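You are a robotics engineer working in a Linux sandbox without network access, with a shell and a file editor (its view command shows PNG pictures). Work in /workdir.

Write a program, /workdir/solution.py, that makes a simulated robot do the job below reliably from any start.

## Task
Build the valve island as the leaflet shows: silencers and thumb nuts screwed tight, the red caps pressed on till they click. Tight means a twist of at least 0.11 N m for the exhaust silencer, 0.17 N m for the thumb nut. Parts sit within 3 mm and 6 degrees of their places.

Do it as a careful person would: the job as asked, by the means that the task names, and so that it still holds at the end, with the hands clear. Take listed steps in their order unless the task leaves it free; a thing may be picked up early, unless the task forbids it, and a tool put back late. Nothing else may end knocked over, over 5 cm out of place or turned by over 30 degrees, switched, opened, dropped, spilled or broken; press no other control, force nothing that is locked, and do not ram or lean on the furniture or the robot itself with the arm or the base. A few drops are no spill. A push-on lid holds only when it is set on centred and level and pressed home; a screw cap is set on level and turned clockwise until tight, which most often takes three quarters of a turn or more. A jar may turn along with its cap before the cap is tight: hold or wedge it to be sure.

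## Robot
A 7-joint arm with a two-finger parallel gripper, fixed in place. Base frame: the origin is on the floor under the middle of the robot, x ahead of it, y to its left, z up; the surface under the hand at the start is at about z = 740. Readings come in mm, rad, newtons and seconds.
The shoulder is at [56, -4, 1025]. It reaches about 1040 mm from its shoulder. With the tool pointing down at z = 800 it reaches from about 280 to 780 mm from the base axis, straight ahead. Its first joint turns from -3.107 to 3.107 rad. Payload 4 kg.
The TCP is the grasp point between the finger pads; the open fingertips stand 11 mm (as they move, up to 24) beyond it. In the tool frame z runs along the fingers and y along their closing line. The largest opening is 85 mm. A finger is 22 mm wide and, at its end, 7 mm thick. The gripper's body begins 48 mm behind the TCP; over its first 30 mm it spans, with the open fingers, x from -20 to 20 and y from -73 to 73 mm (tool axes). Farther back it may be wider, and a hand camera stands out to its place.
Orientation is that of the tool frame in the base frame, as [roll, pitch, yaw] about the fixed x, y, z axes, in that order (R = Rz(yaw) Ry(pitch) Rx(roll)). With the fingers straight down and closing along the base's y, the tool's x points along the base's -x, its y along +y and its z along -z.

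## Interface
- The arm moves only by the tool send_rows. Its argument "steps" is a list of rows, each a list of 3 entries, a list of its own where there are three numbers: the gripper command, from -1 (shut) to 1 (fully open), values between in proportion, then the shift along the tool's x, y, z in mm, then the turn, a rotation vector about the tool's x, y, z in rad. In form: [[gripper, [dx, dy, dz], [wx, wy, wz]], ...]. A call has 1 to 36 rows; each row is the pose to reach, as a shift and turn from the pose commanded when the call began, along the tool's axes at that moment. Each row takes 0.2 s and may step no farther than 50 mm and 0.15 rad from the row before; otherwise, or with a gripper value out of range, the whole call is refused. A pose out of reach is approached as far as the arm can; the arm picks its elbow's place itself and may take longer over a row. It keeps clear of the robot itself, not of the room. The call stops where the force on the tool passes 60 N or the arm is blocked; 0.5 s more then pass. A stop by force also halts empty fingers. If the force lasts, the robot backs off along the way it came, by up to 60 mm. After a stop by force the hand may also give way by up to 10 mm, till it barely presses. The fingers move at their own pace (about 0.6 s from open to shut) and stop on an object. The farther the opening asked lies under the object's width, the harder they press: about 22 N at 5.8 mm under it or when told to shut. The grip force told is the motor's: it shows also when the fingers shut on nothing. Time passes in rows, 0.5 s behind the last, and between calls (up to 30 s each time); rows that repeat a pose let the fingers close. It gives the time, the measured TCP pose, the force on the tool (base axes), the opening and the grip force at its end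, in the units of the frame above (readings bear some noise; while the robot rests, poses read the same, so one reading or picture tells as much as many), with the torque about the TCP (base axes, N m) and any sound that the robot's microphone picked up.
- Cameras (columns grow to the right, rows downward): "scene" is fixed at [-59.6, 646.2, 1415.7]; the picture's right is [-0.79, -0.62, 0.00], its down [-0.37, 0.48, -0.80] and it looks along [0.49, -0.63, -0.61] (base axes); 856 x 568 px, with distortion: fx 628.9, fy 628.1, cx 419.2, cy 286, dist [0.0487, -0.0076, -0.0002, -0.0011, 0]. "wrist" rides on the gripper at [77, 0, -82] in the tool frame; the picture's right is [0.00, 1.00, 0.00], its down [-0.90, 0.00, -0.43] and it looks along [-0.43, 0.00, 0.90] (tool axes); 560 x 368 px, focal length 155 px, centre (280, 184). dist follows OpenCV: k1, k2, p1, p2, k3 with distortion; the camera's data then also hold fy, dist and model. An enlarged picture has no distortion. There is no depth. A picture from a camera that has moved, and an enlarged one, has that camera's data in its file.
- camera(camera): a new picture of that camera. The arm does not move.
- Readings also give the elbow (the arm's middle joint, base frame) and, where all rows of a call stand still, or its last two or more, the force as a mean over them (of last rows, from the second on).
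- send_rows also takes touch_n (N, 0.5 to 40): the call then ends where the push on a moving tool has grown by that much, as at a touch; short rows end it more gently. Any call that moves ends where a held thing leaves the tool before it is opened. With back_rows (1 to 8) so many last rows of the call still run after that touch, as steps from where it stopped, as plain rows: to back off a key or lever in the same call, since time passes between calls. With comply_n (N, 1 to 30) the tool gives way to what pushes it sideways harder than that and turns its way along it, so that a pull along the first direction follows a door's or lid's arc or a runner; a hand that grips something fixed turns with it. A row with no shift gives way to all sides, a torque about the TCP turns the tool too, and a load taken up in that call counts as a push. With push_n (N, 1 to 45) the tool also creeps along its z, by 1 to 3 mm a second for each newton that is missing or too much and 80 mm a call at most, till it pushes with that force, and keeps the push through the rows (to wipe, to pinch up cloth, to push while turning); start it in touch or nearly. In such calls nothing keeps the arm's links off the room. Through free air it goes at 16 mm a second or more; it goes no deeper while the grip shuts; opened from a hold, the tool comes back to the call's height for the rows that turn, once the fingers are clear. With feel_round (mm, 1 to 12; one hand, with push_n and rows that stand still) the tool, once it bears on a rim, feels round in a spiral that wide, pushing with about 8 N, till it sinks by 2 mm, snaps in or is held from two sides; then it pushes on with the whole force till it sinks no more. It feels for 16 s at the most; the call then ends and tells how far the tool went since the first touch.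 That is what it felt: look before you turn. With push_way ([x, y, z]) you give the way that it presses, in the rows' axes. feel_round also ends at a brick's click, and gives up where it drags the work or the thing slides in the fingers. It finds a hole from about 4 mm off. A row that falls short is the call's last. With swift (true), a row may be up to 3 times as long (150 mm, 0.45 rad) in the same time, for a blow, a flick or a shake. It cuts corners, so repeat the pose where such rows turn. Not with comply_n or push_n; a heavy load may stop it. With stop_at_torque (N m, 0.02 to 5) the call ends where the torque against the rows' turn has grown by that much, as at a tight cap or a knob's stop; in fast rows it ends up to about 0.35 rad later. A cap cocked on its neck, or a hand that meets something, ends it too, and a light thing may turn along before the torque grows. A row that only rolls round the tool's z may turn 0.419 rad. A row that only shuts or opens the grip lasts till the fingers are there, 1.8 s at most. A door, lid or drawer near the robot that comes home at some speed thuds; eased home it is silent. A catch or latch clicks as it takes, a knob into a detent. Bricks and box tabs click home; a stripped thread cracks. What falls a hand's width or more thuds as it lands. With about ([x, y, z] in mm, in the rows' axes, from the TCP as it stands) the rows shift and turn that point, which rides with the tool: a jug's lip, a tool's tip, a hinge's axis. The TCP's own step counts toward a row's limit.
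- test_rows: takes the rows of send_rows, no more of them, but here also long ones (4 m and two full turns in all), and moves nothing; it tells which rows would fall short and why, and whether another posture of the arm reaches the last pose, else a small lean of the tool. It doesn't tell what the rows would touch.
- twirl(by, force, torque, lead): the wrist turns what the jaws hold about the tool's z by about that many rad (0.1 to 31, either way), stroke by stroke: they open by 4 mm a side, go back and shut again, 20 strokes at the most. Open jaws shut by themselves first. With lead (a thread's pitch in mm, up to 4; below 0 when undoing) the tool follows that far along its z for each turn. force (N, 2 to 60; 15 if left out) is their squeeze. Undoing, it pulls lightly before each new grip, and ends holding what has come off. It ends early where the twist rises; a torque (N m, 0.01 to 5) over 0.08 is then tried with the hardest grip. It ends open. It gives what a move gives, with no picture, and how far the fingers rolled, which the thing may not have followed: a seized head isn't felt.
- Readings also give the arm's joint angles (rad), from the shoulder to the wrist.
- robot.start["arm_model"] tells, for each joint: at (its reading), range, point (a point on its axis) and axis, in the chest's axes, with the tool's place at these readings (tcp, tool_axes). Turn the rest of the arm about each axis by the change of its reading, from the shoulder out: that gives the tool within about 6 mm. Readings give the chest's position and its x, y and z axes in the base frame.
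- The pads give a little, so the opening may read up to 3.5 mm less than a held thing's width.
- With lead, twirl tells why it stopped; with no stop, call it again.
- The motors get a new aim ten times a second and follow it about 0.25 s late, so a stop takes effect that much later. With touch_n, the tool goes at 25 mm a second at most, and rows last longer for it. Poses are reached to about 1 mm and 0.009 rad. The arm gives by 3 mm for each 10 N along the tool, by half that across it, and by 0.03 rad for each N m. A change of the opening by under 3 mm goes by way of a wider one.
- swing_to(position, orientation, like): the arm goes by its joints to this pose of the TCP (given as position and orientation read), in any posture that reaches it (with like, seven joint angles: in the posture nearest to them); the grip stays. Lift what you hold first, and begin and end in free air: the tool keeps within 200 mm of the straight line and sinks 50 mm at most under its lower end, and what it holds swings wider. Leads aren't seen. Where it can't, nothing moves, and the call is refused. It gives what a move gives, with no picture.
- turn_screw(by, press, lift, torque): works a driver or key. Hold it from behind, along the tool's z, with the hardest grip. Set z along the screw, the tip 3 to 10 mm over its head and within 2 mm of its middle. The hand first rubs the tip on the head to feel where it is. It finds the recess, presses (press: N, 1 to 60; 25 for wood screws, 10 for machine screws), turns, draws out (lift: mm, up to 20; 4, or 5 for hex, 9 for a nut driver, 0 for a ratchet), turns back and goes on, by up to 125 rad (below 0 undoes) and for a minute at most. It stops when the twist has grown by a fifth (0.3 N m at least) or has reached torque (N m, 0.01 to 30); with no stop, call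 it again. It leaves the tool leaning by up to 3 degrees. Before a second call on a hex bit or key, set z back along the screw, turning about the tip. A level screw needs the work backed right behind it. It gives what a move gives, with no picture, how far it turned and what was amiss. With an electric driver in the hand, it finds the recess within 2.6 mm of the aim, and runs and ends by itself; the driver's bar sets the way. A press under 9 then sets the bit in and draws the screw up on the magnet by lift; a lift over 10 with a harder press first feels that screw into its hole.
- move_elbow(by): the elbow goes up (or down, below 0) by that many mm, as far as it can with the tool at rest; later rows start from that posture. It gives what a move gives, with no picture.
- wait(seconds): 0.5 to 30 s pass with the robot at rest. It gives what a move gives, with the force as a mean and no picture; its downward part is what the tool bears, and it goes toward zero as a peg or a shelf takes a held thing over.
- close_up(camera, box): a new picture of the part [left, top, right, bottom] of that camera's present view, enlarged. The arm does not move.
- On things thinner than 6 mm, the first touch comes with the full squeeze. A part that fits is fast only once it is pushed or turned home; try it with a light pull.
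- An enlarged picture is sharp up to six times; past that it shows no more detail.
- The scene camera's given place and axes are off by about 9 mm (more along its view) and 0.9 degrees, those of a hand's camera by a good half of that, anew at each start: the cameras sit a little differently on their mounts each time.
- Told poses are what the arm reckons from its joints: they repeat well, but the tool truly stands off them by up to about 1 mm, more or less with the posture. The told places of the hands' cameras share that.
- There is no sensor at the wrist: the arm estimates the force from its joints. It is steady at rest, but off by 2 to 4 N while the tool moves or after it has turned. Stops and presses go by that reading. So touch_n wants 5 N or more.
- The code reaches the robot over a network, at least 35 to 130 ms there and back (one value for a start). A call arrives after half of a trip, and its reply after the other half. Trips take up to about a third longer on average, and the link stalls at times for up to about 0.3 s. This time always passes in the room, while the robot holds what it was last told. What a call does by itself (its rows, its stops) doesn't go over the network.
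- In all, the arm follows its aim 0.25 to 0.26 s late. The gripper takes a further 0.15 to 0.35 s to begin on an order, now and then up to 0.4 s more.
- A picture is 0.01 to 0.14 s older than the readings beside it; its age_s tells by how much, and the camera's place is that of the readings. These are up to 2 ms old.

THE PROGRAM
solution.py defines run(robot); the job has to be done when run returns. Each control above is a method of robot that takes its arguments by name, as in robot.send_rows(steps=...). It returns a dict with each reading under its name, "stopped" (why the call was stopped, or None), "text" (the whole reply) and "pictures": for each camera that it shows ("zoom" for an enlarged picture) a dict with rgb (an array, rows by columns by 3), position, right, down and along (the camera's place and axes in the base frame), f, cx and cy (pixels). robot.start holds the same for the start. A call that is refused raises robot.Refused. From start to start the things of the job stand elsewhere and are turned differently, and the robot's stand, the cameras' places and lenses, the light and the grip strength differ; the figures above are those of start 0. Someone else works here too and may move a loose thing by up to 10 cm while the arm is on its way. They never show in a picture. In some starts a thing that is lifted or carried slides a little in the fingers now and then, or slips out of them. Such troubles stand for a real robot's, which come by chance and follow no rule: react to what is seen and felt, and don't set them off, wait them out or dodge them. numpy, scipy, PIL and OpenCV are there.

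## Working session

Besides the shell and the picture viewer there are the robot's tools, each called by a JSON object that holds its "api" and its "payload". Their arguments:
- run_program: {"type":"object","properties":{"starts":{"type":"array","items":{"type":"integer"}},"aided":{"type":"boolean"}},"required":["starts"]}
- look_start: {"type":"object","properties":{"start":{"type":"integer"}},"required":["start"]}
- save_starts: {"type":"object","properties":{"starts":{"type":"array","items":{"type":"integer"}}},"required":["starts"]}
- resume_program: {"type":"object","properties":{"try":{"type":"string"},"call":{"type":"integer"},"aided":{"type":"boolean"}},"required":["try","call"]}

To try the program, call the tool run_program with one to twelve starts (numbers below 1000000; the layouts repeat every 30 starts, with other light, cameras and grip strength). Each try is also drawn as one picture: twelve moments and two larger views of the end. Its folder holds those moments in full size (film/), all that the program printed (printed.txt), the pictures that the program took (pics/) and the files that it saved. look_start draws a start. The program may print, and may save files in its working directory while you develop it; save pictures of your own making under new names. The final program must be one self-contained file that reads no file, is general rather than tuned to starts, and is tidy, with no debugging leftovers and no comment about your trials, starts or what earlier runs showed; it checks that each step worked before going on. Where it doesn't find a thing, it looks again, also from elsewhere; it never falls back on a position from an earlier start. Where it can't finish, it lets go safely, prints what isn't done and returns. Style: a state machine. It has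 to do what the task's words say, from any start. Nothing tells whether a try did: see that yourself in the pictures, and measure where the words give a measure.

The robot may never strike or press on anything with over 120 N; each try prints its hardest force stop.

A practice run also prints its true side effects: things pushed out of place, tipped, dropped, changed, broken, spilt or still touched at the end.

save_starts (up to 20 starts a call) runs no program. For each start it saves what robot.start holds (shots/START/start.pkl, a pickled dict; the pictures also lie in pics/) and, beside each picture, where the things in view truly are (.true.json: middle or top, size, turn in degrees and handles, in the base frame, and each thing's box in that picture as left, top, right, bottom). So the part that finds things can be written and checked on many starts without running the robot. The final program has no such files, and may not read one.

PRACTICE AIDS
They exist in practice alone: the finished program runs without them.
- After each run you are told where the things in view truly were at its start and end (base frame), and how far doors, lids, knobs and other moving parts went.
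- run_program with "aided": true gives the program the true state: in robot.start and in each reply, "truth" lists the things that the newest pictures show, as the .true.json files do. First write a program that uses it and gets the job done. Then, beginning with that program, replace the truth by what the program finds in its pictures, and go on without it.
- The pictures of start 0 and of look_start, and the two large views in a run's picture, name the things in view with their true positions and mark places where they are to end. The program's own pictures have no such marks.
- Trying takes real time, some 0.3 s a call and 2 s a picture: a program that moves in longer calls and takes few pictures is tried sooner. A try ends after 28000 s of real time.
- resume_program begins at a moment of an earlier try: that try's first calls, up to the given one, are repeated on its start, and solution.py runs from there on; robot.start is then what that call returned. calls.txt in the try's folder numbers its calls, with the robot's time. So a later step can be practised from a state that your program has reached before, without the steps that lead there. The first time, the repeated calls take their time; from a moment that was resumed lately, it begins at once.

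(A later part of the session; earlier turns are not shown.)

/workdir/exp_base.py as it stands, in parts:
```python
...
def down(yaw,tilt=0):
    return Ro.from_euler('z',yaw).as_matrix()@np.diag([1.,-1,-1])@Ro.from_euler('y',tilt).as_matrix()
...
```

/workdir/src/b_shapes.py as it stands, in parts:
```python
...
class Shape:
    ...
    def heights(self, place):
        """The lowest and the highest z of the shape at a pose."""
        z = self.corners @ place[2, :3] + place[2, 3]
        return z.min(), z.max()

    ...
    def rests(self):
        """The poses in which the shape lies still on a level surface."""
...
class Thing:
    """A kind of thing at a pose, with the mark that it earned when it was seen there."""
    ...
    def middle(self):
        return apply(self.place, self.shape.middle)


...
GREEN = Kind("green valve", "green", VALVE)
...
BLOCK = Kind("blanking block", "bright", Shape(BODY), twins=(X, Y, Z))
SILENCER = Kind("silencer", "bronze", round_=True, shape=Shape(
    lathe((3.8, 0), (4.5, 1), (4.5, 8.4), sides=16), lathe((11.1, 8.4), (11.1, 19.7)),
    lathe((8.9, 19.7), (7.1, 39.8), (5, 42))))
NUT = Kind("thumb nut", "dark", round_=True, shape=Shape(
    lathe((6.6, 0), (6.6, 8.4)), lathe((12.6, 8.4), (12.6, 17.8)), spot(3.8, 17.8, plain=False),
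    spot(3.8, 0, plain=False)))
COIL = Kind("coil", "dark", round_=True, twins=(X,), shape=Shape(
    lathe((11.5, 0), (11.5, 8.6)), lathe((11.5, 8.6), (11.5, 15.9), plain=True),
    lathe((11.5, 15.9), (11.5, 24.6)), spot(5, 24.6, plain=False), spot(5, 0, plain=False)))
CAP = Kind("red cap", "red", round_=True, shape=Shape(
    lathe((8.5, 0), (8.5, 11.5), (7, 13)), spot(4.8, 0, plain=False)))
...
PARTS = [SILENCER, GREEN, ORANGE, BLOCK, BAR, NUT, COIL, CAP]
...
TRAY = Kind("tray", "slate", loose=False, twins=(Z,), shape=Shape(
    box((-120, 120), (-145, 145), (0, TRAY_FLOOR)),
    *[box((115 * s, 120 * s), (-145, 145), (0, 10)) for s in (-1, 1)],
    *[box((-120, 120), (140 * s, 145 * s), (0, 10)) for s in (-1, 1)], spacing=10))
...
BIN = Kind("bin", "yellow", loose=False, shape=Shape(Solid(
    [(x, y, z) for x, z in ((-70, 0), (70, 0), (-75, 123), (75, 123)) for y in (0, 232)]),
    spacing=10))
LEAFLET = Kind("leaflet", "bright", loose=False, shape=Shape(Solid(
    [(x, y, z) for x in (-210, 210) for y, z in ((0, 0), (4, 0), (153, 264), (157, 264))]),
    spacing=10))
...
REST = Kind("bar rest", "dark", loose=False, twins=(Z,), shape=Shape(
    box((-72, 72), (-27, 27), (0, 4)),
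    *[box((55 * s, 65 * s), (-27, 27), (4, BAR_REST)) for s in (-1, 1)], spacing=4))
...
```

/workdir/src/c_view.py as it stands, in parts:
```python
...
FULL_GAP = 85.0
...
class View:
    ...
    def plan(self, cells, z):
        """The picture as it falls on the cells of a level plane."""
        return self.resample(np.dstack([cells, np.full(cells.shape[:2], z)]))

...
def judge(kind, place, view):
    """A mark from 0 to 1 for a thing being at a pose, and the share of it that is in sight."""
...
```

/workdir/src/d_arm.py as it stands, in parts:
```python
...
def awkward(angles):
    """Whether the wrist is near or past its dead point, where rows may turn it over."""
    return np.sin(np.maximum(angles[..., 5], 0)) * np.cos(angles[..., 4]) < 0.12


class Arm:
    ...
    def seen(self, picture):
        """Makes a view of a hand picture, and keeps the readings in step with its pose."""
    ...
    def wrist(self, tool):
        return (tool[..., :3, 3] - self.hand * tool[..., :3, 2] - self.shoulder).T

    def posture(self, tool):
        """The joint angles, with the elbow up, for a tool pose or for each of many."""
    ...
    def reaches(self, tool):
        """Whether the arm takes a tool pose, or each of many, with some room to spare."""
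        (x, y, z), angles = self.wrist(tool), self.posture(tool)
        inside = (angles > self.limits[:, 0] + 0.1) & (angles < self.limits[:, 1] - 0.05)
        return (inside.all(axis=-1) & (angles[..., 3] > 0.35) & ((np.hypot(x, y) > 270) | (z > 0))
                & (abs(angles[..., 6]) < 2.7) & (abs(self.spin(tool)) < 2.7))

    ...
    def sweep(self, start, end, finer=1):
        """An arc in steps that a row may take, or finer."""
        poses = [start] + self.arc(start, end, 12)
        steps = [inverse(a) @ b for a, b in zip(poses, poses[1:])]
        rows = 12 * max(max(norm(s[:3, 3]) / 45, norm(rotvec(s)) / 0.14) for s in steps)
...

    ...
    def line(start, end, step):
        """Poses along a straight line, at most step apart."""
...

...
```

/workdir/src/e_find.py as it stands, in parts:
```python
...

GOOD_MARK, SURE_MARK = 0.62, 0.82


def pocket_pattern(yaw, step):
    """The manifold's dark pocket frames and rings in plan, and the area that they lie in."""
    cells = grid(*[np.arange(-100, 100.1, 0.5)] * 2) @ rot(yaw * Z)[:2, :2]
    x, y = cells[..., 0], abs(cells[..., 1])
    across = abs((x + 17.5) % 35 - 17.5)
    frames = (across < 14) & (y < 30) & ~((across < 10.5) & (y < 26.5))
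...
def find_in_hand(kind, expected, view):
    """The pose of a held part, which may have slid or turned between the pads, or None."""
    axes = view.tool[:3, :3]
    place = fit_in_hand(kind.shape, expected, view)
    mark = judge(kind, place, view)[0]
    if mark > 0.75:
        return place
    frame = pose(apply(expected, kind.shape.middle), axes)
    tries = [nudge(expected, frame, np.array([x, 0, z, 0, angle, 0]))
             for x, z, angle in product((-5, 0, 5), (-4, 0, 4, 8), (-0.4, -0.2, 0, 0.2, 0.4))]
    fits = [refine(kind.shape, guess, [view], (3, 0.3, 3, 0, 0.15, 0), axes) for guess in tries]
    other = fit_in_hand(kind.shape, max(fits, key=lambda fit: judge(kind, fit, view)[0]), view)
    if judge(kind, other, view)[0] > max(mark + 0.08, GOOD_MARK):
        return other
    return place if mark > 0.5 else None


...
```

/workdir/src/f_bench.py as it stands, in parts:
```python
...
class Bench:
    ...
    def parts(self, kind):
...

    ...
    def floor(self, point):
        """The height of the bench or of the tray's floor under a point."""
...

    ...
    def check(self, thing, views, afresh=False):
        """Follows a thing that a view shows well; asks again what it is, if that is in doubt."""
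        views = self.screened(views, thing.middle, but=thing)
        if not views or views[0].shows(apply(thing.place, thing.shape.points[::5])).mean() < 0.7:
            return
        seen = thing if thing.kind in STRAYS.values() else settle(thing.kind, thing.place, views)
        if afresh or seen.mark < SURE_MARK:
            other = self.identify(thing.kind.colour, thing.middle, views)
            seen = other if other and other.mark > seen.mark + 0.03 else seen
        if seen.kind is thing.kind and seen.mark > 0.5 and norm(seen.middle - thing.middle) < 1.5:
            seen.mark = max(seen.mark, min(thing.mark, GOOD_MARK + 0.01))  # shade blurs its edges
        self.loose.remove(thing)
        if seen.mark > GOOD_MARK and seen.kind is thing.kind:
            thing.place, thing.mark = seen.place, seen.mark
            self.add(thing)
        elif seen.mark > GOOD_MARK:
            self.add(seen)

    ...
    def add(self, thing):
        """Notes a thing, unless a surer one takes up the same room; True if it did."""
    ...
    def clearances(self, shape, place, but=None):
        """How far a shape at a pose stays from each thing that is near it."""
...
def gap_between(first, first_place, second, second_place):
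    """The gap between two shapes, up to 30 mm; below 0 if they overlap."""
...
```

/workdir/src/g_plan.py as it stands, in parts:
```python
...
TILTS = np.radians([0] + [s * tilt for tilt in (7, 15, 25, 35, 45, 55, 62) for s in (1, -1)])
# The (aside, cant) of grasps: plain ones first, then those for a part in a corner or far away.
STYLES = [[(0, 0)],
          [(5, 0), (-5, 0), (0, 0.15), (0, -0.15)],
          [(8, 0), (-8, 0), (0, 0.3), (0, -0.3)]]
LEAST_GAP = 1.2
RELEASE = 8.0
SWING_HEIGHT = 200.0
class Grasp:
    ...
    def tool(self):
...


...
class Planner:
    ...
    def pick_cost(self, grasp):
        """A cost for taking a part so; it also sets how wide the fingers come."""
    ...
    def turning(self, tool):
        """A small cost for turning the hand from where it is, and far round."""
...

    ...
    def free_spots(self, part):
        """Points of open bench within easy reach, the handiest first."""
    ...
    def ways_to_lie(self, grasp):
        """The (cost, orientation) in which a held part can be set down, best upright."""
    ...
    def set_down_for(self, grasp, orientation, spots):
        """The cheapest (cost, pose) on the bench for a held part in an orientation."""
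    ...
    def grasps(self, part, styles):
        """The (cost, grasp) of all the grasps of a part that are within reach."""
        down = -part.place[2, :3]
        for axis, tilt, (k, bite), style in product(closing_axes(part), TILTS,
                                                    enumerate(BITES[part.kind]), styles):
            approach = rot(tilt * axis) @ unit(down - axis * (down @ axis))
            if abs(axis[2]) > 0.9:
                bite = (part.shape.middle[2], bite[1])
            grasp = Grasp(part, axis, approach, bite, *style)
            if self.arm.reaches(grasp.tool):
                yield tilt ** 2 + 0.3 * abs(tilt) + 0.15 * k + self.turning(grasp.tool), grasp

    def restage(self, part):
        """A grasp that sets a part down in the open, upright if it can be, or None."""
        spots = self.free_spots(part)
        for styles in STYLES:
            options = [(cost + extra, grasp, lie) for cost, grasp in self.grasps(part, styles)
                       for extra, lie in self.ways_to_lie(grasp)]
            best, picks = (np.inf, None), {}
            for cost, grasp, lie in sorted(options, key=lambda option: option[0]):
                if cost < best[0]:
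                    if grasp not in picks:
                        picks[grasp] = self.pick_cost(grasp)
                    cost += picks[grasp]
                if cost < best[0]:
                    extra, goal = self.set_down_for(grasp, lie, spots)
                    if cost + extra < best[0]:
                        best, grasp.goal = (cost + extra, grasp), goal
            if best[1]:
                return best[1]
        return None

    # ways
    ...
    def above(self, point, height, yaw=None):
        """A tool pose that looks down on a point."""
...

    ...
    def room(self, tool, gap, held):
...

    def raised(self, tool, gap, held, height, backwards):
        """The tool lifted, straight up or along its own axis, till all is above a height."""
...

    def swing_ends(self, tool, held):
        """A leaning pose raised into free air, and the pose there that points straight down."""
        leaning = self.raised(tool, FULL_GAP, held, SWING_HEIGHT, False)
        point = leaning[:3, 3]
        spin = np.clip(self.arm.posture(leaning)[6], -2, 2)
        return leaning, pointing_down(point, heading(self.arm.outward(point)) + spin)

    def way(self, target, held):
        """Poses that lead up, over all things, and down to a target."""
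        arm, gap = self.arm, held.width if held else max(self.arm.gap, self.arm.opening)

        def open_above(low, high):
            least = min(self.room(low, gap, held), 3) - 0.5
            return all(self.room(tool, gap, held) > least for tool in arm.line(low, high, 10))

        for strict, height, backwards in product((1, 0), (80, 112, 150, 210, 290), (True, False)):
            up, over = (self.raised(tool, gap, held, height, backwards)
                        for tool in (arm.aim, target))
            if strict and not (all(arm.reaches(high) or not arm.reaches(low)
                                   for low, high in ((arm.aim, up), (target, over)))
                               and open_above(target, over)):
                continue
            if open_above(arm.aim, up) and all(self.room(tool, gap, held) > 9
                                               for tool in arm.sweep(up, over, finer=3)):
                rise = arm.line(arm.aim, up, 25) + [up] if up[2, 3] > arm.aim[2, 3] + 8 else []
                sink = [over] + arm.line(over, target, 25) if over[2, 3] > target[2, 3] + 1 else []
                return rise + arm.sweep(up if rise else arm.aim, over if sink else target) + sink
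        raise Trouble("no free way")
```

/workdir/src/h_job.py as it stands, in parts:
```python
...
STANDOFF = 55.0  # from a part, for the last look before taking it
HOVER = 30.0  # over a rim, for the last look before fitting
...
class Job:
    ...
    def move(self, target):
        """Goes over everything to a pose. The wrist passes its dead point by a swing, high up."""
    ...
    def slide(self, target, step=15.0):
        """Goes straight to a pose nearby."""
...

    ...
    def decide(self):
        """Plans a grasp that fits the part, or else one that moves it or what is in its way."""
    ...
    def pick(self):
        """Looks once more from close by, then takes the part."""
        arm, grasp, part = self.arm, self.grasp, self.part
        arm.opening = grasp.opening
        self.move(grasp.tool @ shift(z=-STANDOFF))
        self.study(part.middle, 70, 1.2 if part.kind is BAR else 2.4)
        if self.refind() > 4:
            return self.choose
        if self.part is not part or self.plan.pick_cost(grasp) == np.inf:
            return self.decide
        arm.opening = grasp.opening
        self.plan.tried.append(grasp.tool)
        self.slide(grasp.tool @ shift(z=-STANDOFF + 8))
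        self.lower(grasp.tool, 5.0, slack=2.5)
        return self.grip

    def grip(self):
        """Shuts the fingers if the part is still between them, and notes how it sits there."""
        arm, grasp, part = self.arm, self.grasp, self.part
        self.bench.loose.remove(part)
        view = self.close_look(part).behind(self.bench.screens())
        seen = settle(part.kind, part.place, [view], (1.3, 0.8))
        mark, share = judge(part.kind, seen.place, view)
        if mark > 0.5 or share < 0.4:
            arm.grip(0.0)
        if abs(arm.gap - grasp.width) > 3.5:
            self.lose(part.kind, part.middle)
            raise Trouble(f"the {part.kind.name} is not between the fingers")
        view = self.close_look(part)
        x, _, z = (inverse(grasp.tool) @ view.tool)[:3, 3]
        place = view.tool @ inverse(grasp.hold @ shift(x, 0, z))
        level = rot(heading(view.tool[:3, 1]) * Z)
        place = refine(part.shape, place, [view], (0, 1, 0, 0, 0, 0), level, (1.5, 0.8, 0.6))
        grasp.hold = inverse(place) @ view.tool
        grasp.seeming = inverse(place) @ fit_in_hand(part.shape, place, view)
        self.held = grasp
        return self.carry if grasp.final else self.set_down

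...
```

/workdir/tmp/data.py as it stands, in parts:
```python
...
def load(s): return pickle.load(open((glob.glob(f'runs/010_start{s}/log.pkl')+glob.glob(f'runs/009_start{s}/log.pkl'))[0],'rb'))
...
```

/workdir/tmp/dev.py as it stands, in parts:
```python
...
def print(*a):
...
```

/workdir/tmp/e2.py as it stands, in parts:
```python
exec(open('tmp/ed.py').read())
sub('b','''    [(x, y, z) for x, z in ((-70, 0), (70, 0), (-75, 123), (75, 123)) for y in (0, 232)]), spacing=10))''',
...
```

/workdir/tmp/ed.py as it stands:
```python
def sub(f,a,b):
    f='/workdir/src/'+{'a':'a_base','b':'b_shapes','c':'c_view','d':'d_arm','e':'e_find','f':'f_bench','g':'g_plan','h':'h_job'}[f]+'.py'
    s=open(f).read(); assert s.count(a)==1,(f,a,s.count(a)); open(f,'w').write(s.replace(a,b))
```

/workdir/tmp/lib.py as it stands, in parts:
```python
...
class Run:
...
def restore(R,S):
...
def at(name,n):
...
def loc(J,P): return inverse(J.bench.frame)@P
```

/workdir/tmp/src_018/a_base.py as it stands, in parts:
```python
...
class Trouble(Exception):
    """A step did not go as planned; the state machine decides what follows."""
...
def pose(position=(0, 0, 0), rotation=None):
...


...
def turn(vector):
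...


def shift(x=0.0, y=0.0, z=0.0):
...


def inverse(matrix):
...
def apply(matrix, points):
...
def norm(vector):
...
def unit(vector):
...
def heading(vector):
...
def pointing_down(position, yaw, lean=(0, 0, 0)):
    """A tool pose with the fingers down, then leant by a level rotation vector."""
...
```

```bash
cd /workdir; grep -h -A12 'CANT' runs/0*/trace.txt | grep -E 'CANT|PRINT|GAUGE' | cut -c1-100 | head -20; cat > tmp/e.py <<'E'
exec(open('tmp/ed.py').read())
sub('g','''        """A leaning pose raised into free air, and the pose there that points straight down."""
        leaning = self.raised(tool, FULL_GAP, held, SWING_HEIGHT, False)
        point = leaning[:3, 3]
        spin = np.clip(self.arm.posture(leaning)[6], -2, 2)
        return leaning, pointing_down(point, heading(self.arm.outward(point)) + spin)
''','''        """A leaning pose brought into free air, and the pose there that points straight down."""
        high, outward = self.raised(tool, FULL_GAP, held, SWING_HEIGHT, False), self.arm.outward
        for pull in range(0, 400, 20):
            leaning = pose(-pull * unit(outward(high[:3, 3]))) @ high
            spin = np.clip(self.arm.posture(leaning)[6], -2, 2)
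            ends = leaning, pointing_down(leaning[:3, 3], heading(outward(leaning[:3, 3])) + spin)
            if all(self.arm.reaches(end) and self.room(end, FULL_GAP, held) > 25 for end in ends):
                return ends
        raise Trouble("no room to swing the wrist")
''')
sub('g','''            if self.arm.reaches(grasp.tool):
                yield tilt ** 2 + 0.3 * abs(tilt) + 0.15 * k + self.turning(grasp.tool), grasp
''','''            if self.arm.reaches(grasp.tool):
                yield (tilt ** 2 + 0.3 * abs(tilt) + 0.15 * k + self.turning(grasp.tool)
                       + awkward(self.arm.posture(grasp.tool))), grasp
''')
E
python3 tmp/e.py; cat > tmp/q.py <<'E'
exec(open('tmp/lib.py').read())
R,J=at('026_start96',373)
p=J.part; arm=J.arm
for st in STYLES:
    out=[]; t=time.time()
    for sty in st:
      for c,g in J.plan.grasps(p,[sty]):
        pc=J.plan.pick_cost(g)
        if pc<np.inf: out.append((c+pc,c,pc,np.degrees(np.arccos(-g.tool[2,2])),bool(awkward(arm.posture(g.tool))),arm.posture(g.tool).round(2),sty))
    for o in sorted(out,key=lambda o:o[0])[:5]: print(np.round(o[:4],2),*o[4:])
    print(len(out),time.time()-t)
E
OMP_NUM_THREADS=1 python3 tmp/q.py; cat tmp/t5.py
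```

```text
  GRASP final False open 29 tilt 9 goal [220.0, 90.0, -31.0] up 1.0 CANT
  GRASP final False open 29 tilt 9 goal [220.0, 90.0, -31.0] up 1.0 CANT
  GRASP final False open 24 tilt 26 goal [-26.0, 123.0, -23.0] up 0.0 CANT
[ 2.54  2.29  0.25 55.  ] True [ 1.33  1.12  0.    1.44 -1.31 -0.66  0.7 ] (0, 0)
[ 2.7   2.57  0.13 62.  ] True [ 1.36  1.18  0.    1.47 -1.15 -0.81  0.51] (0, 0)
[ 2.73  2.44  0.3  55.  ] True [ 1.34  1.12  0.    1.44 -1.31 -0.67  0.69] (0, 0)
[ 2.78  2.72  0.05 62.  ] True [ 1.37  1.18  0.    1.48 -1.14 -0.81  0.5 ] (0, 0)
[ 2.83  2.08  0.75 45.  ] True [ 1.29  1.08 -0.    1.35  1.41  0.52 -1.99] (0, 0)
6 1.1811542510986328
[ 0.64  0.39  0.25 11.07] False [ 1.09  1.24 -0.    0.61  0.03  1.11 -2.42] (0, 0.15)
[ 0.66  0.4   0.26 17.24] False [ 1.18  1.24 -0.    0.63  0.27  1.1   1.62] (0, -0.15)
[ 0.81  0.54  0.28 11.07] False [ 1.09  1.24 -0.    0.61  0.03  1.1  -2.42] (0, 0.15)
[ 0.94  0.55  0.39 17.24] False [ 1.18  1.24 -0.    0.63  0.27  1.1   1.62] (0, -0.15)
[ 2.54  2.26  0.28 55.45] True [ 1.31  1.11  0.    1.5  -1.13 -0.63  0.7 ] (0, -0.15)
15 4.725165367126465
[ 0.35  0.35  0.   18.52] False [ 1.1   1.12 -0.    0.92  0.09  0.79 -2.22] (0, 0.3)
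[ 0.37  0.37  0.   22.66] False [ 1.2   1.17 -0.    0.84  0.38  0.91  1.26] (0, -0.3)
[ 0.5   0.5   0.   18.52] False [ 1.1   1.12 -0.    0.92  0.09  0.79 -2.22] (0, 0.3)
[ 0.52  0.52  0.   22.66] False [ 1.2   1.17 -0.    0.84  0.38  0.91  1.26] (0, -0.3)
[ 0.71  0.4   0.31 22.66] False [ 1.16  1.11 -0.    0.97  0.3   0.74  1.57] (0, -0.3)
17 4.30855131149292
exec(open('tmp/lib.py').read())
import sys,collections
seed=int(sys.argv[1]); N=int(sys.argv[2]); rng=np.random.default_rng(seed); res=collections.Counter()
names=[f'014_start{s}' for s in (0,2,3,6,7,8,9,10,11,12)]
KK=[GREEN,GREEN,SILENCER,NUT,COIL,CAP,NUT,CAP,BLOCK]
if len(sys.argv)>3: KK=[globals()[k] for k in sys.argv[3].split(',')]
for it in range(N):
    nm=names[rng.integers(10)]; R,J=at(nm,32); b=J.bench; kind=KK[rng.integers(len(KK))]
    b.loose=[t for t in b.loose if t.mark>.7 or t.kind is REST]
    rest=kind.rests[rng.integers(len(kind.rests))]
    for _ in range(999):
        p=b.at(rng.uniform(-520,330),rng.uniform(-165,230)); 
        P=shift(p[0],p[1],b.floor(p))@turn(rng.uniform(0,6.3)*Z)@rest
        if b.clearances(kind.shape,shift(z=1)@P).min()>(0.5 if b.floor(p)>b.level else 12) and 250<norm(p[:2])<790 and b.clearances(kind.shape,shift(z=9)@P).min()>8: break
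    part=Thing(kind,P); b.loose.append(part); seat=next(s for s in J.seats if s.kind is kind); log=[]; t0=time.time(); ok=False
    for step in range(5):
        log.append('%s up%.1f top%.0f r%.0f'%(loc(J,part.place)[:2,3].round(0),part.place[2,2],np.degrees(wrap(heading(part.place[:,2])-heading(J.arm.outward(part.middle)))),norm(J.arm.outward(part.middle))))
        if J.plan.direct(part,J.place_of(seat)): ok=True; break
        g=J.plan.restage(part)
        if not g: break
        log[-1]+=' t%.0f/%.0f'%(np.degrees(np.arccos(min(1,-g.tool[2,2]))),np.degrees(np.arccos(min(1,-(g.goal@g.hold)[2,2]))))
        fall=kind.shape.heights(g.goal)[0]-b.level; b.loose.remove(part); part=Thing(kind,shift(z=-fall)@g.goal); b.loose.append(part)
    res[kind.name,step if ok else 'FAIL']+=1
    if not ok or step>2 or time.time()-t0>8: print(it,nm,kind.name,'OK' if ok else 'FAIL','%.1fs'%(time.time()-t0),' | '.join(log),flush=True)
print(sorted(res.items(),key=str))
```

```bash
cd /workdir; grep -l CANT runs/0*/trace.txt; cat > tmp/e.py <<'E'
exec(open('tmp/ed.py').read())
sub('g','''# The (aside, cant) of grasps: plain ones first, then those for a part in a corner or far away.
STYLES = [[(0, 0)],
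          [(5, 0), (-5, 0), (0, 0.15), (0, -0.15)],
          [(8, 0), (-8, 0), (0, 0.3), (0, -0.3)]]
''','''# The (aside, cant) of grasps by cost: plain ones, then those for a part in a corner or far away.
STYLES = {0.0: [(0, 0)],
          1.0: [(5, 0), (-5, 0), (0, 0.15), (0, -0.15)],
          2.0: [(8, 0), (-8, 0), (0, 0.3), (0, -0.3)]}
''')
sub('g','''        spots = self.free_spots(part)
        for styles in STYLES:
            options = [(cost + extra, grasp, lie) for cost, grasp in self.grasps(part, styles)
                       for extra, lie in self.ways_to_lie(grasp)]
            best, picks = (np.inf, None), {}
            for cost''','''        spots, best, picks = self.free_spots(part), (np.inf, None), {}
        for least, styles in STYLES.items():
            if best[0] < least + 0.5:
                break
            options = [(least + cost + extra, grasp, lie)
                       for cost, grasp in self.grasps(part, styles)
                       for extra, lie in self.ways_to_lie(grasp)]
            for cost''')
sub('g','''                        best, grasp.goal = (cost + extra, grasp), goal
            if best[1]:
                return best[1]
        return None
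''','''                        best, grasp.goal = (cost + extra, grasp), goal
        return best[1]
''')
sub('e','''GOOD_MARK, SURE_MARK = 0.62, 0.82

''','''GOOD_MARK, SURE_MARK = 0.62, 0.82


def least_mark(kind):
    """The mark that a part needs where it is expected. In shade the block looks like the bench."""
    return 0.33 if kind is BLOCK else 0.5

''')
sub('e','''    if judge(kind, other, view)[0] > max(mark + 0.08, GOOD_MARK):
        return other
    return place if mark > 0.5 else None
''','''    if judge(kind, other, view)[0] > max(mark + 0.08, least_mark(kind) + 0.12):
        return other
    return place if mark > least_mark(kind) else None
''')
sub('h','''        if mark > 0.5 or share < 0.4:''','''        if mark > least_mark(part.kind) or share < 0.4 or self.troubles > 1:''')
sub('f','''        if seen.kind is thing.kind and seen.mark > 0.5 and norm(seen.middle - thing.middle) < 1.5:
''','''        if (seen.kind is thing.kind and seen.mark > least_mark(thing.kind)
                and norm(seen.middle - thing.middle) < 1.5):
''')
sub('h','''        arm.opening = grasp.opening
        self.move(grasp.tool @ shift(z=-STANDOFF))
''','''        arm.opening = grasp.opening
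        self.plan.tried.append(grasp.tool)
        self.move(grasp.tool @ shift(z=-STANDOFF))
''')
sub('h','''        arm.opening = grasp.opening
        self.plan.tried.append(grasp.tool)
        self.slide(''','''        arm.opening = grasp.opening
        self.slide(''')
E
python3 tmp/e.py; cat > tmp/q.py <<'E'
exec(open('tmp/lib.py').read())
R,J=at('026_start96',373)
p=J.part; arm=J.arm; t=time.time()
g=J.plan.restage(p); print(time.time()-t,np.degrees(np.arccos(-g.tool[2,2])),arm.posture(g.tool).round(2),loc(J,g.goal).round(2))
for c,g in J.plan.grasps(p,STYLES[0]):
    if J.plan.pick_cost(g)<np.inf:
        a,b=J.plan.swing_ends(g.tool@shift(z=-55),None); print(a[:3,3].round(),arm.posture(a).round(2),arm.posture(b).round(2))
E
OMP_NUM_THREADS=1 python3 tmp/q.py; for r in $(grep -l CANT runs/0*/trace.txt); do grep -B1 -A22 CANT $r | grep -v close_up | cut -c1-130 | head -40; done
```

```text
runs/017_start14/trace.txt
runs/018_start14/trace.txt
runs/020_start109/trace.txt
5.492614030838013 11.06773354442877 [ 1.09  1.24 -0.    0.61  0.03  1.11 -2.42] [[ -0.92  -0.38   0.    10.  ]
 [  0.38  -0.92   0.   125.  ]
 [  0.     0.     1.   -30.92]
 [  0.     0.     0.     1.  ]]
[357. 608. 954.] [ 1.36  0.65 -0.    1.55  1.06  0.64  1.51] [ 1.12  1.04 -0.    0.44  0.    1.66  1.51]
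[357. 608. 954.] [ 1.36  0.65 -0.    1.55  1.06  0.64 -1.63] [ 1.12  1.04  0.    0.44 -0.    1.66 -1.63]
[352. 605. 954.] [ 1.42  0.67 -0.    1.69  1.5   0.7  -2.11] [ 1.12  1.02  0.    0.5  -0.    1.63 -2.  ]
[350. 603. 954.] [ 1.42  0.67 -0.    1.69  1.51  0.7  -2.11] [ 1.12  1.    0.    0.52 -0.    1.61 -2.  ]
[348. 602. 954.] [ 1.46  0.71  0.    1.76 -1.41 -0.81  0.77] [ 1.12  1.   -0.    0.54  0.    1.6   0.77]
[346. 601. 954.] [ 1.47  0.7   0.    1.77 -1.41 -0.81  0.76] [ 1.13  0.99 -0.    0.57  0.    1.59  0.76]
decide [clamp bar on the studs] cpu 48 clamp bar 0.84 [347.0, 145.0, -15.0]
  GRASP final False open 29 tilt 9 goal [220.0, 90.0, -31.0] up 1.0 CANT
pick [clamp bar on the studs] cpu 48 clamp bar 0.84 [347.0, 145.0, -15.0]
   #202 t480 send_ 14  [341.6, 135.2, 65.2] gap 28.8 F [-1.2, -0.5, 0.4] j3 0.27 j7 -1.46
   #204 t481 send_ 1  [341.3, 136.4, 58.3] gap 28.8 F [-1.0, -1.4, 0.7] j3 0.27 j7 -1.46
   #205 t484 send_ 10 {'touch_n': 7} [345.2, 142.3, 11.4] gap 28.8 F [-0.7, 0.3, 0.2] j3 0.26 j7 -1.45
grip [clamp bar on the studs] cpu 49 
   #207 t485 send_ 1  [345.2, 142.1, 11.2] gap 16.4 F [-0.2, 0.7, -0.5] j3 0.26 j7 -1.45
  SEEMING clamp bar [0.11, 0.0, 0.04] hold [-0.61, -0.0, 26.36]
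set_down [clamp bar on the studs] cpu 49 
   #209 t490 send_ 22  [220.4, 90.5, 24.5] gap 16.4 F [1.0, 0.5, -1.1] j3 -0.11 j7 0.23
  GAUGE clamp bar [-0.0, -0.07, 0.08] 0.002 mark 0.99
   #211 t492 send_ 2  [219.8, 90.2, 0.7] gap 16.4 F [1.4, 0.3, -1.8] j3 -0.11 j7 0.23
   #212 t493 send_ 5 {'touch_n': 7} [220.4, 91.2, -3.5] gap 16.4 F [-1.3, -0.4, 4.3] j3 -0.11 j7 0.23
   #213 t495 send_ 1  [220.4, 91.2, -3.5] gap 30.4 F [-0.8, 0.0, 0.0] j3 -0.11 j7 0.23
   #214 t496 send_ 4  [219.5, 90.2, 47.8] gap 30.4 F [0.5, -0.6, -0.6] j3 -0.11 j7 0.23
   #215 t497 send_ 1  [221.1, 91.4, 51.6] gap 30.4 F [-0.7, 0.3, -1.1] j3 -0.11 j7 0.24
inspect [clamp bar on the studs] cpu 49 clamp bar 1.00 [220.0, 90.0, -31.0]
   #216 t498 send_ 5  [208.3, 67.5, 152.2] gap 30.4 F [0.7, 1.2, -1.0] j3 -0.06 j7 -0.02
decide [clamp bar on the studs] cpu 59 clamp bar 0.83 [346.0, 146.0, -15.0]
  GRASP final False open 29 tilt 9 goal [220.0, 90.0, -31.0] up 1.0 CANT
pick [clamp bar on the studs] cpu 59 clamp bar 0.83 [346.0, 146.0, -15.0]
   #273 t589 send_ 14  [340.1, 136.4, 65.7] gap 28.8 F [-1.1, 1.6, 1.1] j3 0.28 j7 -1.45
   #275 t591 send_ 1  [339.9, 137.8, 56.9] gap 28.8 F [1.2, 0.9, 0.0] j3 0.28 j7 -1.45
   #276 t593 send_ 10 {'touch_n': 7} [343.9, 144.1, 10.7] gap 28.8 F [-2.3, -0.1, -0.2] j3 0.28 j7 -1.45
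grip [clamp bar on the studs] cpu 60 
   #278 t594 send_ 1  [343.8, 144.2, 10.7] gap 16.4 F [-2.2, -0.3, 0.1] j3 0.28 j7 -1.45
  SEEMING clamp bar [0.28, -0.33, 0.06] hold [0.32, -0.0, 25.89]
set_down [clamp bar on the studs] cpu 60 
   #280 t600 send_ 22  [219.8, 89.8, 24.5] gap 16.4 F [-2.4, -0.2, -1.3] j3 -0.10 j7 0.23
  GAUGE clamp bar [-0.0, -0.03, 0.19] 0.005 mark 0.92
   #282 t601 send_ 2  [219.9, 89.8, 0.8] gap 16.4 F [0.6, -0.9, -1.2] j3 -0.10 j7 0.24
   #283 t603 send_ 5 {'touch_n': 7} [220.2, 89.7, -4.1] gap 16.4 F [-1.2, -0.2, 1.0] j3 -0.10 j7 0.24 stopped: stopped in row 5: t
   #284 t604 send_ 1  [220.2, 89.7, -4.0] gap 30.4 F [-0.7, 0.2, 0.8] j3 -0.10 j7 0.24
   #285 t605 send_ 4  [219.4, 89.4, 50.3] gap 30.4 F [-0.5, -0.2, -1.3] j3 -0.10 j7 0.24
inspect [clamp bar on the studs] cpu 61 clamp bar 1.00 [220.0, 90.0, -31.0]
   #286 t607 send_ 5  [208.7, 67.1, 152.5] gap 30.4 F [-0.9, 0.6, -0.9] j3 -0.04 j7 -0.02
decide [clamp bar on the studs] cpu 62 clamp bar 0.87 [220.0, 90.0, -31.0]
decide [red cap on valve 5] cpu 126 red cap(L) 0.93 [-6.0, 209.0, -23.0]
  GRASP final False open 24 tilt 26 goal [-26.0, 123.0, -23.0] up 0.0 CANT
pick [red cap on valve 5] cpu 128 red cap(L) 0.93 [-6.0, 209.0, -23.0]
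   #647 t1468 send_ 11  [3.4, 182.1, 48.9] gap 24.0 F [0.8, -1.5, -1.1] j3 -0.43 j7 1.10
   #648 t1469 move_ 0 {'by': 200} [3.4, 181.5, 48.7] gap 24.0 F [1.0, -0.5, -0.7] j3 -0.34 j7 1.26
   #650 t1471 send_ 1  [0.1, 184.5, 41.9] gap 30.0 F [0.9, -0.3, -0.1] j3 -0.28 j7 1.18
   #651 t1474 send_ 10 {'touch_n': 7} [-6.5, 204.0, -0.1] gap 30.0 F [-1.5, -0.3, 1.3] j3 -0.28 j7 1.17
grip [red cap on valve 5] cpu 128 
   #653 t1475 send_ 1  [-6.5, 203.8, -0.4] gap 16.3 F [-0.6, -0.1, -0.0] j3 -0.28 j7 1.17
  SEEMING red cap [0.08, -0.47, -0.06] hold [22.13, 2.91, -4.91]
set_down [red cap on valve 5] cpu 128 
   #655 t1480 send_ 23  [-29.7, 120.7, 29.0] gap 16.3 F [-0.1, -1.9, -0.5] j3 0.88 j7 -0.88
   #656 t1483 move_ 0 {'by': 200} [-30.3, 121.0, 29.5] gap 16.3 F [0.7, -1.8, -0.1] j3 0.18 j7 -1.73
  GAUGE red cap [-0.17, -0.13, 0.17] 0.001 mark 1.00
   #658 t1484 send_ 2  [-30.0, 120.9, 5.7] gap 16.3 F [-0.1, -0.2, -0.8] j3 0.20 j7 -1.76
   #659 t1486 send_ 5 {'touch_n': 7} [-30.5, 121.3, -1.4] gap 16.3 F [-0.6, -0.5, 2.7] j3 0.21 j7 -1.77
   #660 t1487 send_ 1  [-30.8, 121.0, -2.5] gap 31.2 F [0.3, -0.5, 1.1] j3 0.21 j7 -1.77
   #661 t1488 send_ 4  [-53.2, 112.8, 47.2] gap 31.2 F [1.3, 1.4, -1.0] j3 0.17 j7 -1.76
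inspect [red cap on valve 5] cpu 129 red cap(L) 1.00 [-26.0, 123.0, -23.0]
   #662 t1492 send_ 12  [-26.2, 90.9, 106.7] gap 31.2 F [1.2, 0.8, 0.0] j3 -0.45 j7 -0.27
```

```bash
cd /workdir; cat > tmp/t6.py <<'E'
exec(open('tmp/lib.py').read())
import sys,collections
seed=int(sys.argv[1]); N=int(sys.argv[2]); rng=np.random.default_rng(seed); res=collections.Counter()
names=[f.split('/')[1] for f in sorted(glob.glob('runs/018_*/snaps.pkl')+glob.glob('runs/026_*/snaps.pkl'))]
def first(nm):
    S=pickle.load(open('runs/%s/snaps.pkl'%nm,'rb')); return next(S[k] for k in sorted(S) if S[k]['loose'])
SN={nm:first(nm) for nm in names}; R=Run(names[0])
KK=[GREEN,GREEN,SILENCER,NUT,COIL,COIL,CAP,NUT,CAP,BLOCK]
if N==0:
    P=collections.defaultdict(list)
    for nm,S in SN.items():
        J=restore(R,S); b=J.bench
        for t in b.loose:
            if t.kind in PARTS and t.mark>.7:
                d=[gap_between(t.shape,t.place,s.shape,s.place) for s in b.scenery if s.kind is not TRAY]
                P[t.kind.name].append((*loc(J,t.place)[:2,3],norm(t.middle[:2]),min(d),t.upright))
    for k,v in P.items(): v=np.array(v); print(k,len(v),v.min(0).round(),v.max(0).round())
def mock(J,log):
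    arm=J.arm
    def follow(poses,**o):
        bad=[k for k,p in enumerate(poses) if not arm.reaches(p)]
        aw=awkward(arm.posture(np.array(poses)))
        if bad:
            far=max(norm(arm.wrist(poses[k]))-(arm.upper+arm.fore) for k in bad); near=min(norm(arm.wrist(poses[k])) for k in bad)
            if far>0 or near<235: log.append('!unreach%d/%d(%.0f,%.0f)'%(len(bad),len(poses),far,near)+('END' if bad[-1]==len(poses)-1 else ''))
        if aw.any() and not aw[0] and not aw[-1]: log.append('!thru')
        arm.aim=arm.tool=poses[-1]; arm.joints=arm.posture(arm.aim); return True
    def swing(t,like): log.append('swing'); arm.aim=arm.tool=t; arm.joints=arm.posture(t)
    arm.follow=follow; arm.swing_to=swing; arm.raise_elbow=lambda:None
for it in range(N):
    nm=names[rng.integers(len(names))]; J=restore(R,SN[nm]); b=J.bench; kind=KK[rng.integers(len(KK))]
    b.loose=[t for t in b.loose if t.mark>.7 or t.kind is REST]; arm=J.arm
    rest=kind.rests[0] if rng.random()<.75 else kind.rests[rng.integers(len(kind.rests))]
    leaf=b.parts(LEAFLET) or [t for t in b.scenery if t.kind is LEAFLET]
    hard=rng.random()<.7
    for _ in range(9999):
        p=b.at(rng.uniform(-560,500),rng.uniform(-190,300)); r=norm(p[:2])
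        P=shift(p[0],p[1],b.floor(p))@turn(rng.uniform(0,6.3)*Z)@rest
        l=apply(inverse(leaf[0].place),p)
        big=min(gap_between(kind.shape,P,s.shape,s.place) for s in b.scenery if s.kind is not TRAY)
        if abs(l[0])<230 and l[1]>-20: continue
        if any(s.kind is BIN and apply(inverse(b.frame),p)[1]>loc(J,s.place)[1,3]+30 and abs(apply(inverse(b.frame),p)[0]-loc(J,s.place)[0,3])<130 for s in b.scenery): continue
        if hard and 380<r<720: continue
        if big>=30 and b.clearances(kind.shape,shift(z=1)@P).min()>(0.5 if b.floor(p)>b.level else 15) and 310<r<(850 if rest is kind.rests[0] else 780) and b.clearances(kind.shape,shift(z=9)@P).min()>8: break
    part=Thing(kind,P); b.loose.append(part); J.seat=next(s for s in J.seats if s.kind is kind); log=[]; t0=time.time(); ok=False
    mock(J,log); J.part=part
    try:
      for step in range(5):
        part=J.part; J.held=None
        log.append('%s up%.1f r%.0f'%(loc(J,part.place)[:2,3].round(0),part.place[2,2],norm(part.middle[:2])))
        J.move(J.plan.above(part.middle,210)); J.decide(); g=J.grasp
        if J.part is not part: log.append('other:'+J.part.kind.name)
        log.append('t%.0f'%np.degrees(np.arccos(min(1,-g.tool[2,2])))+('' if np.allclose(g.hold,g.take) else 'C'))
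        arm.opening=arm.gap=g.opening; J.move(g.tool@shift(z=-STANDOFF)); J.slide(g.tool); b.loose.remove(J.part); J.held=g; arm.gap=g.width
        if g.final:
            J.move(shift(z=J.seat.mount.rim+HOVER)@g.goal@g.hold); ok=True; break
        J.move(shift(z=HOVER)@g.goal@g.hold); J.slide(g.goal@g.hold); J.held=None; arm.opening=arm.gap=g.width+14; J.slide(arm.aim@shift(z=-STANDOFF))
        fall=J.part.shape.heights(g.goal)[0]-b.level; new=Thing(J.part.kind,shift(z=-fall)@g.goal); b.loose.append(new); J.part=new if J.part is part else part
    except Trouble as e: log.append('TROUBLE '+str(e))
    res[step if ok else 'FAIL']+=1; res['swing']+='swing' in log; res['odd']+=any(l[0]=='!' for l in log)
    if not ok or step>2 or any(l[0]=='!' for l in log): print(it,nm,kind.name,'OK' if ok else 'FAIL','%.0fs'%(time.time()-t0),' '.join(log),flush=True)
print(sorted(res.items(),key=str))
E
export OMP_NUM_THREADS=1; python3 tmp/t6.py 0 0; (timeout 500 python3 tmp/t6.py 1 90 > tmp/o1.txt 2>&1 &  timeout 500 python3 tmp/t6.py 2 90 > tmp/o2.txt 2>&1; wait); cut -c1-230 tmp/o1.txt tmp/o2.txt
```

```text
clamp bar 24 [242.  -9. 638.  14.   1.] [367. 204. 862.  30.   1.]
thumb nut 51 [-329. -228.  350.   30.    0.] [504. 277. 860.  30.   1.]
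silencer 46 [-167. -184.  352.   28.    0.] [474. 214. 873.  30.   1.]
blanking block 22 [  21. -186.  365.   18.    1.] [440. 185. 768.  30.   1.]
coil 91 [-543. -209.  345.   22.    1.] [122. 300. 910.  30.   1.]
green valve 41 [-526. -187.  293.   20.    0.] [-42. 261. 844.  30.   1.]
red cap 96 [-566. -195.  296.   19.    0.] [ 89. 295. 926.  30.   1.]
orange valve 45 [-545. -187.  306.   30.    0.] [102. 204. 788.  30.   1.]
[]
[('odd', 0), ('swing', 1), (0, 49), (1, 35), (2, 6)]
5 018_start5 blanking block OK 0s [-260.  287.] up1.0 r766 t0 !unreach3/22(1,730)
45 018_start5 red cap FAIL 0s [-201.  289.] up1.0 r759 t0 TROUBLE no free way
77 018_start5 coil FAIL 0s [-186.  267.] up1.0 r736 t0 TROUBLE no free way
[('FAIL', 2), ('odd', 1), ('swing', 0), (0, 41), (1, 41), (2, 6)]
```

```bash
cd /workdir; cat > tmp/q.py <<'E'
import sys; sys.argv=['',0,0]
exec(open('tmp/t6.py').read().split('if N==0')[0])
seen=set()
for nm,S in SN.items():
    lay=int(nm.split('start')[1])%30
    if lay in seen: continue
    seen.add(lay)
    J=restore(R,S); b=J.bench
    print(lay,'base',apply(inverse(b.frame),np.zeros(3))[:2].round(),[(t.kind.name[0],*loc(J,t.place)[:2,3].round().astype(int).tolist(),round(np.degrees(heading(loc(J,t.place)[:,0])))) for t in b.scenery],[(t.kind.name[:5]+('' if t.upright else 'L'),*loc(J,t.place)[:2,3].round().astype(int).tolist(),round(norm(t.middle[:2]))) for t in b.loose if t.kind in PARTS and t.mark>.7 and (norm(t.middle[:2])>840 or not t.upright)])
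E
python3 tmp/q.py
```

```text
1 base [-116. -614.] [('t', -339, 6, 0), ('b', -479, 235, -1), ('l', -8, 245, -1)] [('coil', -495, 159, 861)]
13 base [ -13. -515.] [('t', -339, 5, 0), ('b', -481, 236, -1), ('l', 28, 237, -2)] []
14 base [-113. -515.] [('t', -339, 5, 0), ('b', -477, 236, 0), ('l', -95, 178, -3)] []
15 base [ -13. -615.] [('t', -311, 23, 1), ('b', -476, 237, 0), ('l', 38, 225, -3)] []
16 base [ -62. -615.] [('t', -339, 10, 0), ('b', -476, 236, 0), ('l', -25, 242, 2)] []
17 base [ -13. -615.] [('t', -345, -5, -1), ('b', -477, 235, 0), ('l', 56, 236, -6)] [('silen', 286, 176, 845), ('red c', -213, 289, 926), ('coil', -308, 246, 910)]
18 base [-165. -514.] [('t', -339, 11, 1), ('b', -481, 238, -1), ('l', -62, 208, -9)] []
2 base [ -64. -514.] [('t', -339, 5, 0), ('b', -482, 238, -1), ('l', 38, 221, 3)] [('orangL', -481, -99, 604)]
8 base [-115. -563.] [('t', -339, 6, 0), ('b', -480, 238, 0), ('l', 42, 224, -9)] [('red cL', -336, -117, 505), ('thumbL', -141, -130, 433)]
4 base [ -60. -516.] [('t', -359, 16, -2), ('b', -485, 237, -1), ('l', -36, 240, -2)] [('thumb', 272, 277, 860)]
11 base [ -13. -465.] [('t', -340, 5, 0), ('b', -480, 236, 0), ('l', -6, 256, -1)] []
5 base [-116. -465.] [('t', -337, 8, 0), ('b', -475, 238, 0), ('l', 72, 192, -1)] [('greenL', -254, 91, 565)]
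3 base [-115. -514.] [('l', -35, 228, -1), ('t', -339, 6, 0), ('b', -477, 238, 1)] [('silenL', 111, -70, 492)]
10 base [ -12. -515.] [('l', 26, 243, 1), ('t', -340, 6, 0), ('b', -480, 237, 0)] [('thumbL', 210, -228, 364), ('green', -522, 158, 844)]
12 base [-160. -616.] [('l', -27, 230, 0), ('t', -338, 6, 0), ('b', -477, 236, 1)] [('clamp', 338, 88, 862)]
0 base [-113. -465.] [('l', 51, 232, -2), ('t', -319, 15, 1), ('b', -479, 237, 0)] []
9 base [ -12. -515.] [('l', -92, 242, -2), ('t', -339, 6, 0), ('b', -480, 237, 0)] []
19 base [-112. -466.] [('l', -129, 215, 4), ('t', -337, 7, 1), ('b', -477, 238, 0)] []
7 base [-116. -564.] [('l', 6, 242, 4), ('t', -338, 7, 0), ('b', -476, 238, 1)] [('silen', 280, 214, 873), ('orangL', -138, -155, 392)]
6 base [-161. -515.] [('l', -74, 193, 7), ('t', -320, -34, 3), ('b', -476, 237, 0)] [('thumb', 456, 57, 842), ('red cL', -320, -23, 524), ('greenL', -474, 6, 604)]
```

```bash
cd /workdir; cat > tmp/e.py <<'E'
exec(open('tmp/ed.py').read())
sub('g','''        high, outward = self.raised(tool, FULL_GAP, held, SWING_HEIGHT, False), self.arm.outward
        for pull in range(0, 400, 20):
            leaning = pose(-pull * unit(outward(high[:3, 3]))) @ high
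            spin = np.clip(self.arm.posture(leaning)[6], -2, 2)
            ends = leaning, pointing_down(leaning[:3, 3], heading(outward(leaning[:3, 3])) + spin)
            if all(self.arm.reaches(end) and self.room(end, FULL_GAP, held) > 25 for end in ends):
                return ends
''','''        arm, high = self.arm, self.raised(tool, FULL_GAP, held, SWING_HEIGHT, False)
        for radius in range(800, 400, -20):
            leaning = self.drawn_in(high, radius)
            point, spin = leaning[:3, 3], np.clip(arm.posture(leaning)[6], -2, 2)
            ends = leaning, pointing_down(point, heading(arm.outward(point)) + spin)
            if all(arm.reaches(end) and self.room(end, FULL_GAP, held) > 25 for end in ends):
                return ends
''')
sub('g','''    def swing_ends(self''','''    def drawn_in(self, tool, radius):
        """The tool drawn toward the robot till it is within a radius of the shoulder."""
        outward = self.arm.outward(tool[:3, 3])
        return pose(outward * min(radius / norm(outward) - 1, 0)) @ tool

    def swing_ends(self''')
src=open('src/g_plan.py').read()
a=src.index('    def way(self')
src=src[:a]+'''    def way(self, target, held):
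        """Poses that lead up, over all things or round in front of them, and down to a target."""
        arm, gap = self.arm, held.width if held else max(self.arm.gap, self.arm.opening)

        def open_above(low, high):
            least = min(self.room(low, gap, held), 3) - 0.5
            return all(self.room(tool, gap, held) > least for tool in arm.line(low, high, 10))

        def across(start, end, radius, finer=1):
            stops = [start] + [self.drawn_in(tool, radius) for tool in (start, end)
                               if norm(arm.outward(tool[:3, 3])) > radius] + [end]
            return [tool for leg in zip(stops, stops[1:]) for tool in arm.sweep(*leg, finer)]

        for strict, radius, height, backwards in product(
                (True, False), (np.inf, 520), (80, 112, 150, 210, 290), (True, False)):
            up, over = (self.raised(tool, gap, held, height, backwards)
                        for tool in (arm.aim, target))
            ends = (arm.aim, up), (target, over)
            if strict and any(arm.reaches(low) and not arm.reaches(high) for low, high in ends):
                continue
            if all(open_above(*end) for end in ends) and all(
                    self.room(tool, gap, held) > 9 for tool in across(up, over, radius, finer=3)):
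                rise = arm.line(arm.aim, up, 25) + [up] if up[2, 3] > arm.aim[2, 3] + 8 else []
                sink = [over] + arm.line(over, target, 25) if over[2, 3] > target[2, 3] + 1 else []
                return (rise + across(up if rise else arm.aim, over if sink else target, radius)
                        + sink)
        raise Trouble("no free way")


'''
open('src/g_plan.py','w').write(src)
E
python3 tmp/e.py; sed -i 's/310<r<(850 if rest is kind.rests\[0\] else 780)/290<r<(950 if rest is kind.rests[0] else 800)/' tmp/t6.py
export OMP_NUM_THREADS=1; (timeout 560 python3 tmp/t6.py 3 110 > tmp/o1.txt 2>&1 &  timeout 560 python3 tmp/t6.py 4 110 > tmp/o2.txt 2>&1; wait); cut -c1-230 tmp/o1.txt tmp/o2.txt
```

```text
[('odd', 0), ('swing', 1), (0, 50), (1, 55), (2, 5)]
32 018_start17 red cap OK 7s [168. 155.] up-1.0 r791 other:orange valve t0 [168. 155.] up-1.0 r791 t25 [ 286. -162.] up-0.0 r541 t25 [ 280. -160.] up1.0 r541 t0
36 018_start38 blanking block FAIL 1s [304. 279.] up1.0 r940 TROUBLE no way to take the blanking block
49 018_start17 silencer OK 1s [-151.  133.] up-0.2 r781 other:orange valve t0 [-151.  133.] up-0.2 r781 t7 [ -92. -115.] up-0.2 r499 t45 [-140. -125.] up1.0 r506 t0
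71 018_start17 thumb nut OK 6s [-342.   32.] up-1.0 r726 other:orange valve t0 [-342.   32.] up-1.0 r726 t25 [ 288. -163.] up-0.0 r541 t45 [ 280. -160.] up1.0 r541 t0
75 018_start13 red cap FAIL 60s [-538.  -46.] up-1.0 r704 t0 [ 40. 125.] up-1.0 r642 t0 [ 40. 125.] up-1.0 r642 t0 [ 40. 125.] up-1.0 r642 t0 [ 40. 125.] up-1.0 r642 t0
[('FAIL', 2), ('odd', 0), ('swing', 1), (0, 44), (1, 52), (2, 9), (3, 3)]
```

```bash
cd /workdir; cat > tmp/q.py <<'E'
import sys; sys.argv=['',0,0]
exec(open('tmp/t6.py').read().split('if N==0')[0])
J=restore(R,SN['018_start13']); b=J.bench
print([(t.kind.name[:5],*loc(J,t.place)[:2,3].round().astype(int).tolist()) for t in b.loose if t.mark>.7])
b.loose=[t for t in b.loose if t.mark>.7 or t.kind is REST]
rest=[r for r in CAP.rests if r[2,2]<-.9][0]; p=b.at(40,125); part=Thing(CAP,shift(*p)@rest); b.loose.append(part)
spots=J.plan.free_spots(part); print([apply(inverse(b.frame),s)[:2].round().tolist() for s in spots])
opts=sorted([(c+e,g,l) for c,g in J.plan.grasps(part,STYLES[0]) for e,l in J.plan.ways_to_lie(g)],key=lambda o:o[0])
n=0
for c,g,l in opts:
    if abs(l[2,2])<.5:
        pc=J.plan.pick_cost(g)
        if pc<np.inf:
            e,goal=J.plan.set_down_for(g,l,spots); print('%.2f %.2f tilt %.0f'%(c,pc,np.degrees(np.arccos(-g.tool[2,2]))),e); n+=1
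            if n>12: break
E
python3 tmp/q.py
```

```text
[('bar r', 361, 48), ('clamp', 361, 48), ('thumb', 281, -151), ('thumb', 41, -169), ('blank', 440, -153), ('holde', 267, -81), ('silen', 241, 162), ('red c', -183, 77), ('coil', -74, -122), ('red c', -122, -188), ('coil', -17, -100), ('coil', -141, -83), ('orang', -115, 107), ('green', -276, 261), ('silen', -44, 176), ('orang', -545, -111), ('red c', -422, 99), ('coil', -461, -172), ('green', -364, 30), ('red c', -404, -182)]
[[40.0, 125.0], [70.0, 125.0], [40.0, 160.0], [10.0, 125.0], [100.0, 125.0], [40.0, 90.0], [10.0, 90.0], [70.0, 160.0], [70.0, 90.0], [130.0, 125.0], [-20.0, 90.0], [100.0, 160.0], [100.0, 90.0], [160.0, 125.0], [130.0, 160.0], [130.0, 90.0], [-20.0, 125.0], [160.0, 160.0], [160.0, 90.0], [10.0, 160.0], [70.0, -90.0], [130.0, -125.0], [100.0, -90.0], [-50.0, 125.0], [190.0, 90.0], [100.0, -125.0], [130.0, -90.0], [40.0, -90.0], [130.0, -160.0], [190.0, 125.0], [160.0, -90.0], [160.0, -125.0], [-140.0, 160.0], [160.0, -160.0], [-170.0, 160.0], [-20.0, -160.0], [70.0, -125.0], [190.0, -160.0], [100.0, -160.0], [-170.0, -160.0], [220.0, -160.0], [370.0, -90.0], [400.0, -90.0], [340.0, -160.0], [430.0, -90.0], [370.0, -125.0], [370.0, -160.0]]
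7.95 0.00 tilt 25 inf
7.97 0.00 tilt 25 inf
8.00 0.00 tilt 25 inf
8.00 0.00 tilt 25 inf
8.00 0.00 tilt 25 inf
8.04 0.00 tilt 25 0.2934332381771978
8.04 0.00 tilt 25 inf
8.04 0.00 tilt 25 inf
8.07 0.00 tilt 25 inf
8.07 0.00 tilt 25 inf
8.08 0.00 tilt 25 inf
8.11 0.00 tilt 25 0.29343323817719746
8.11 0.00 tilt 25 inf
```

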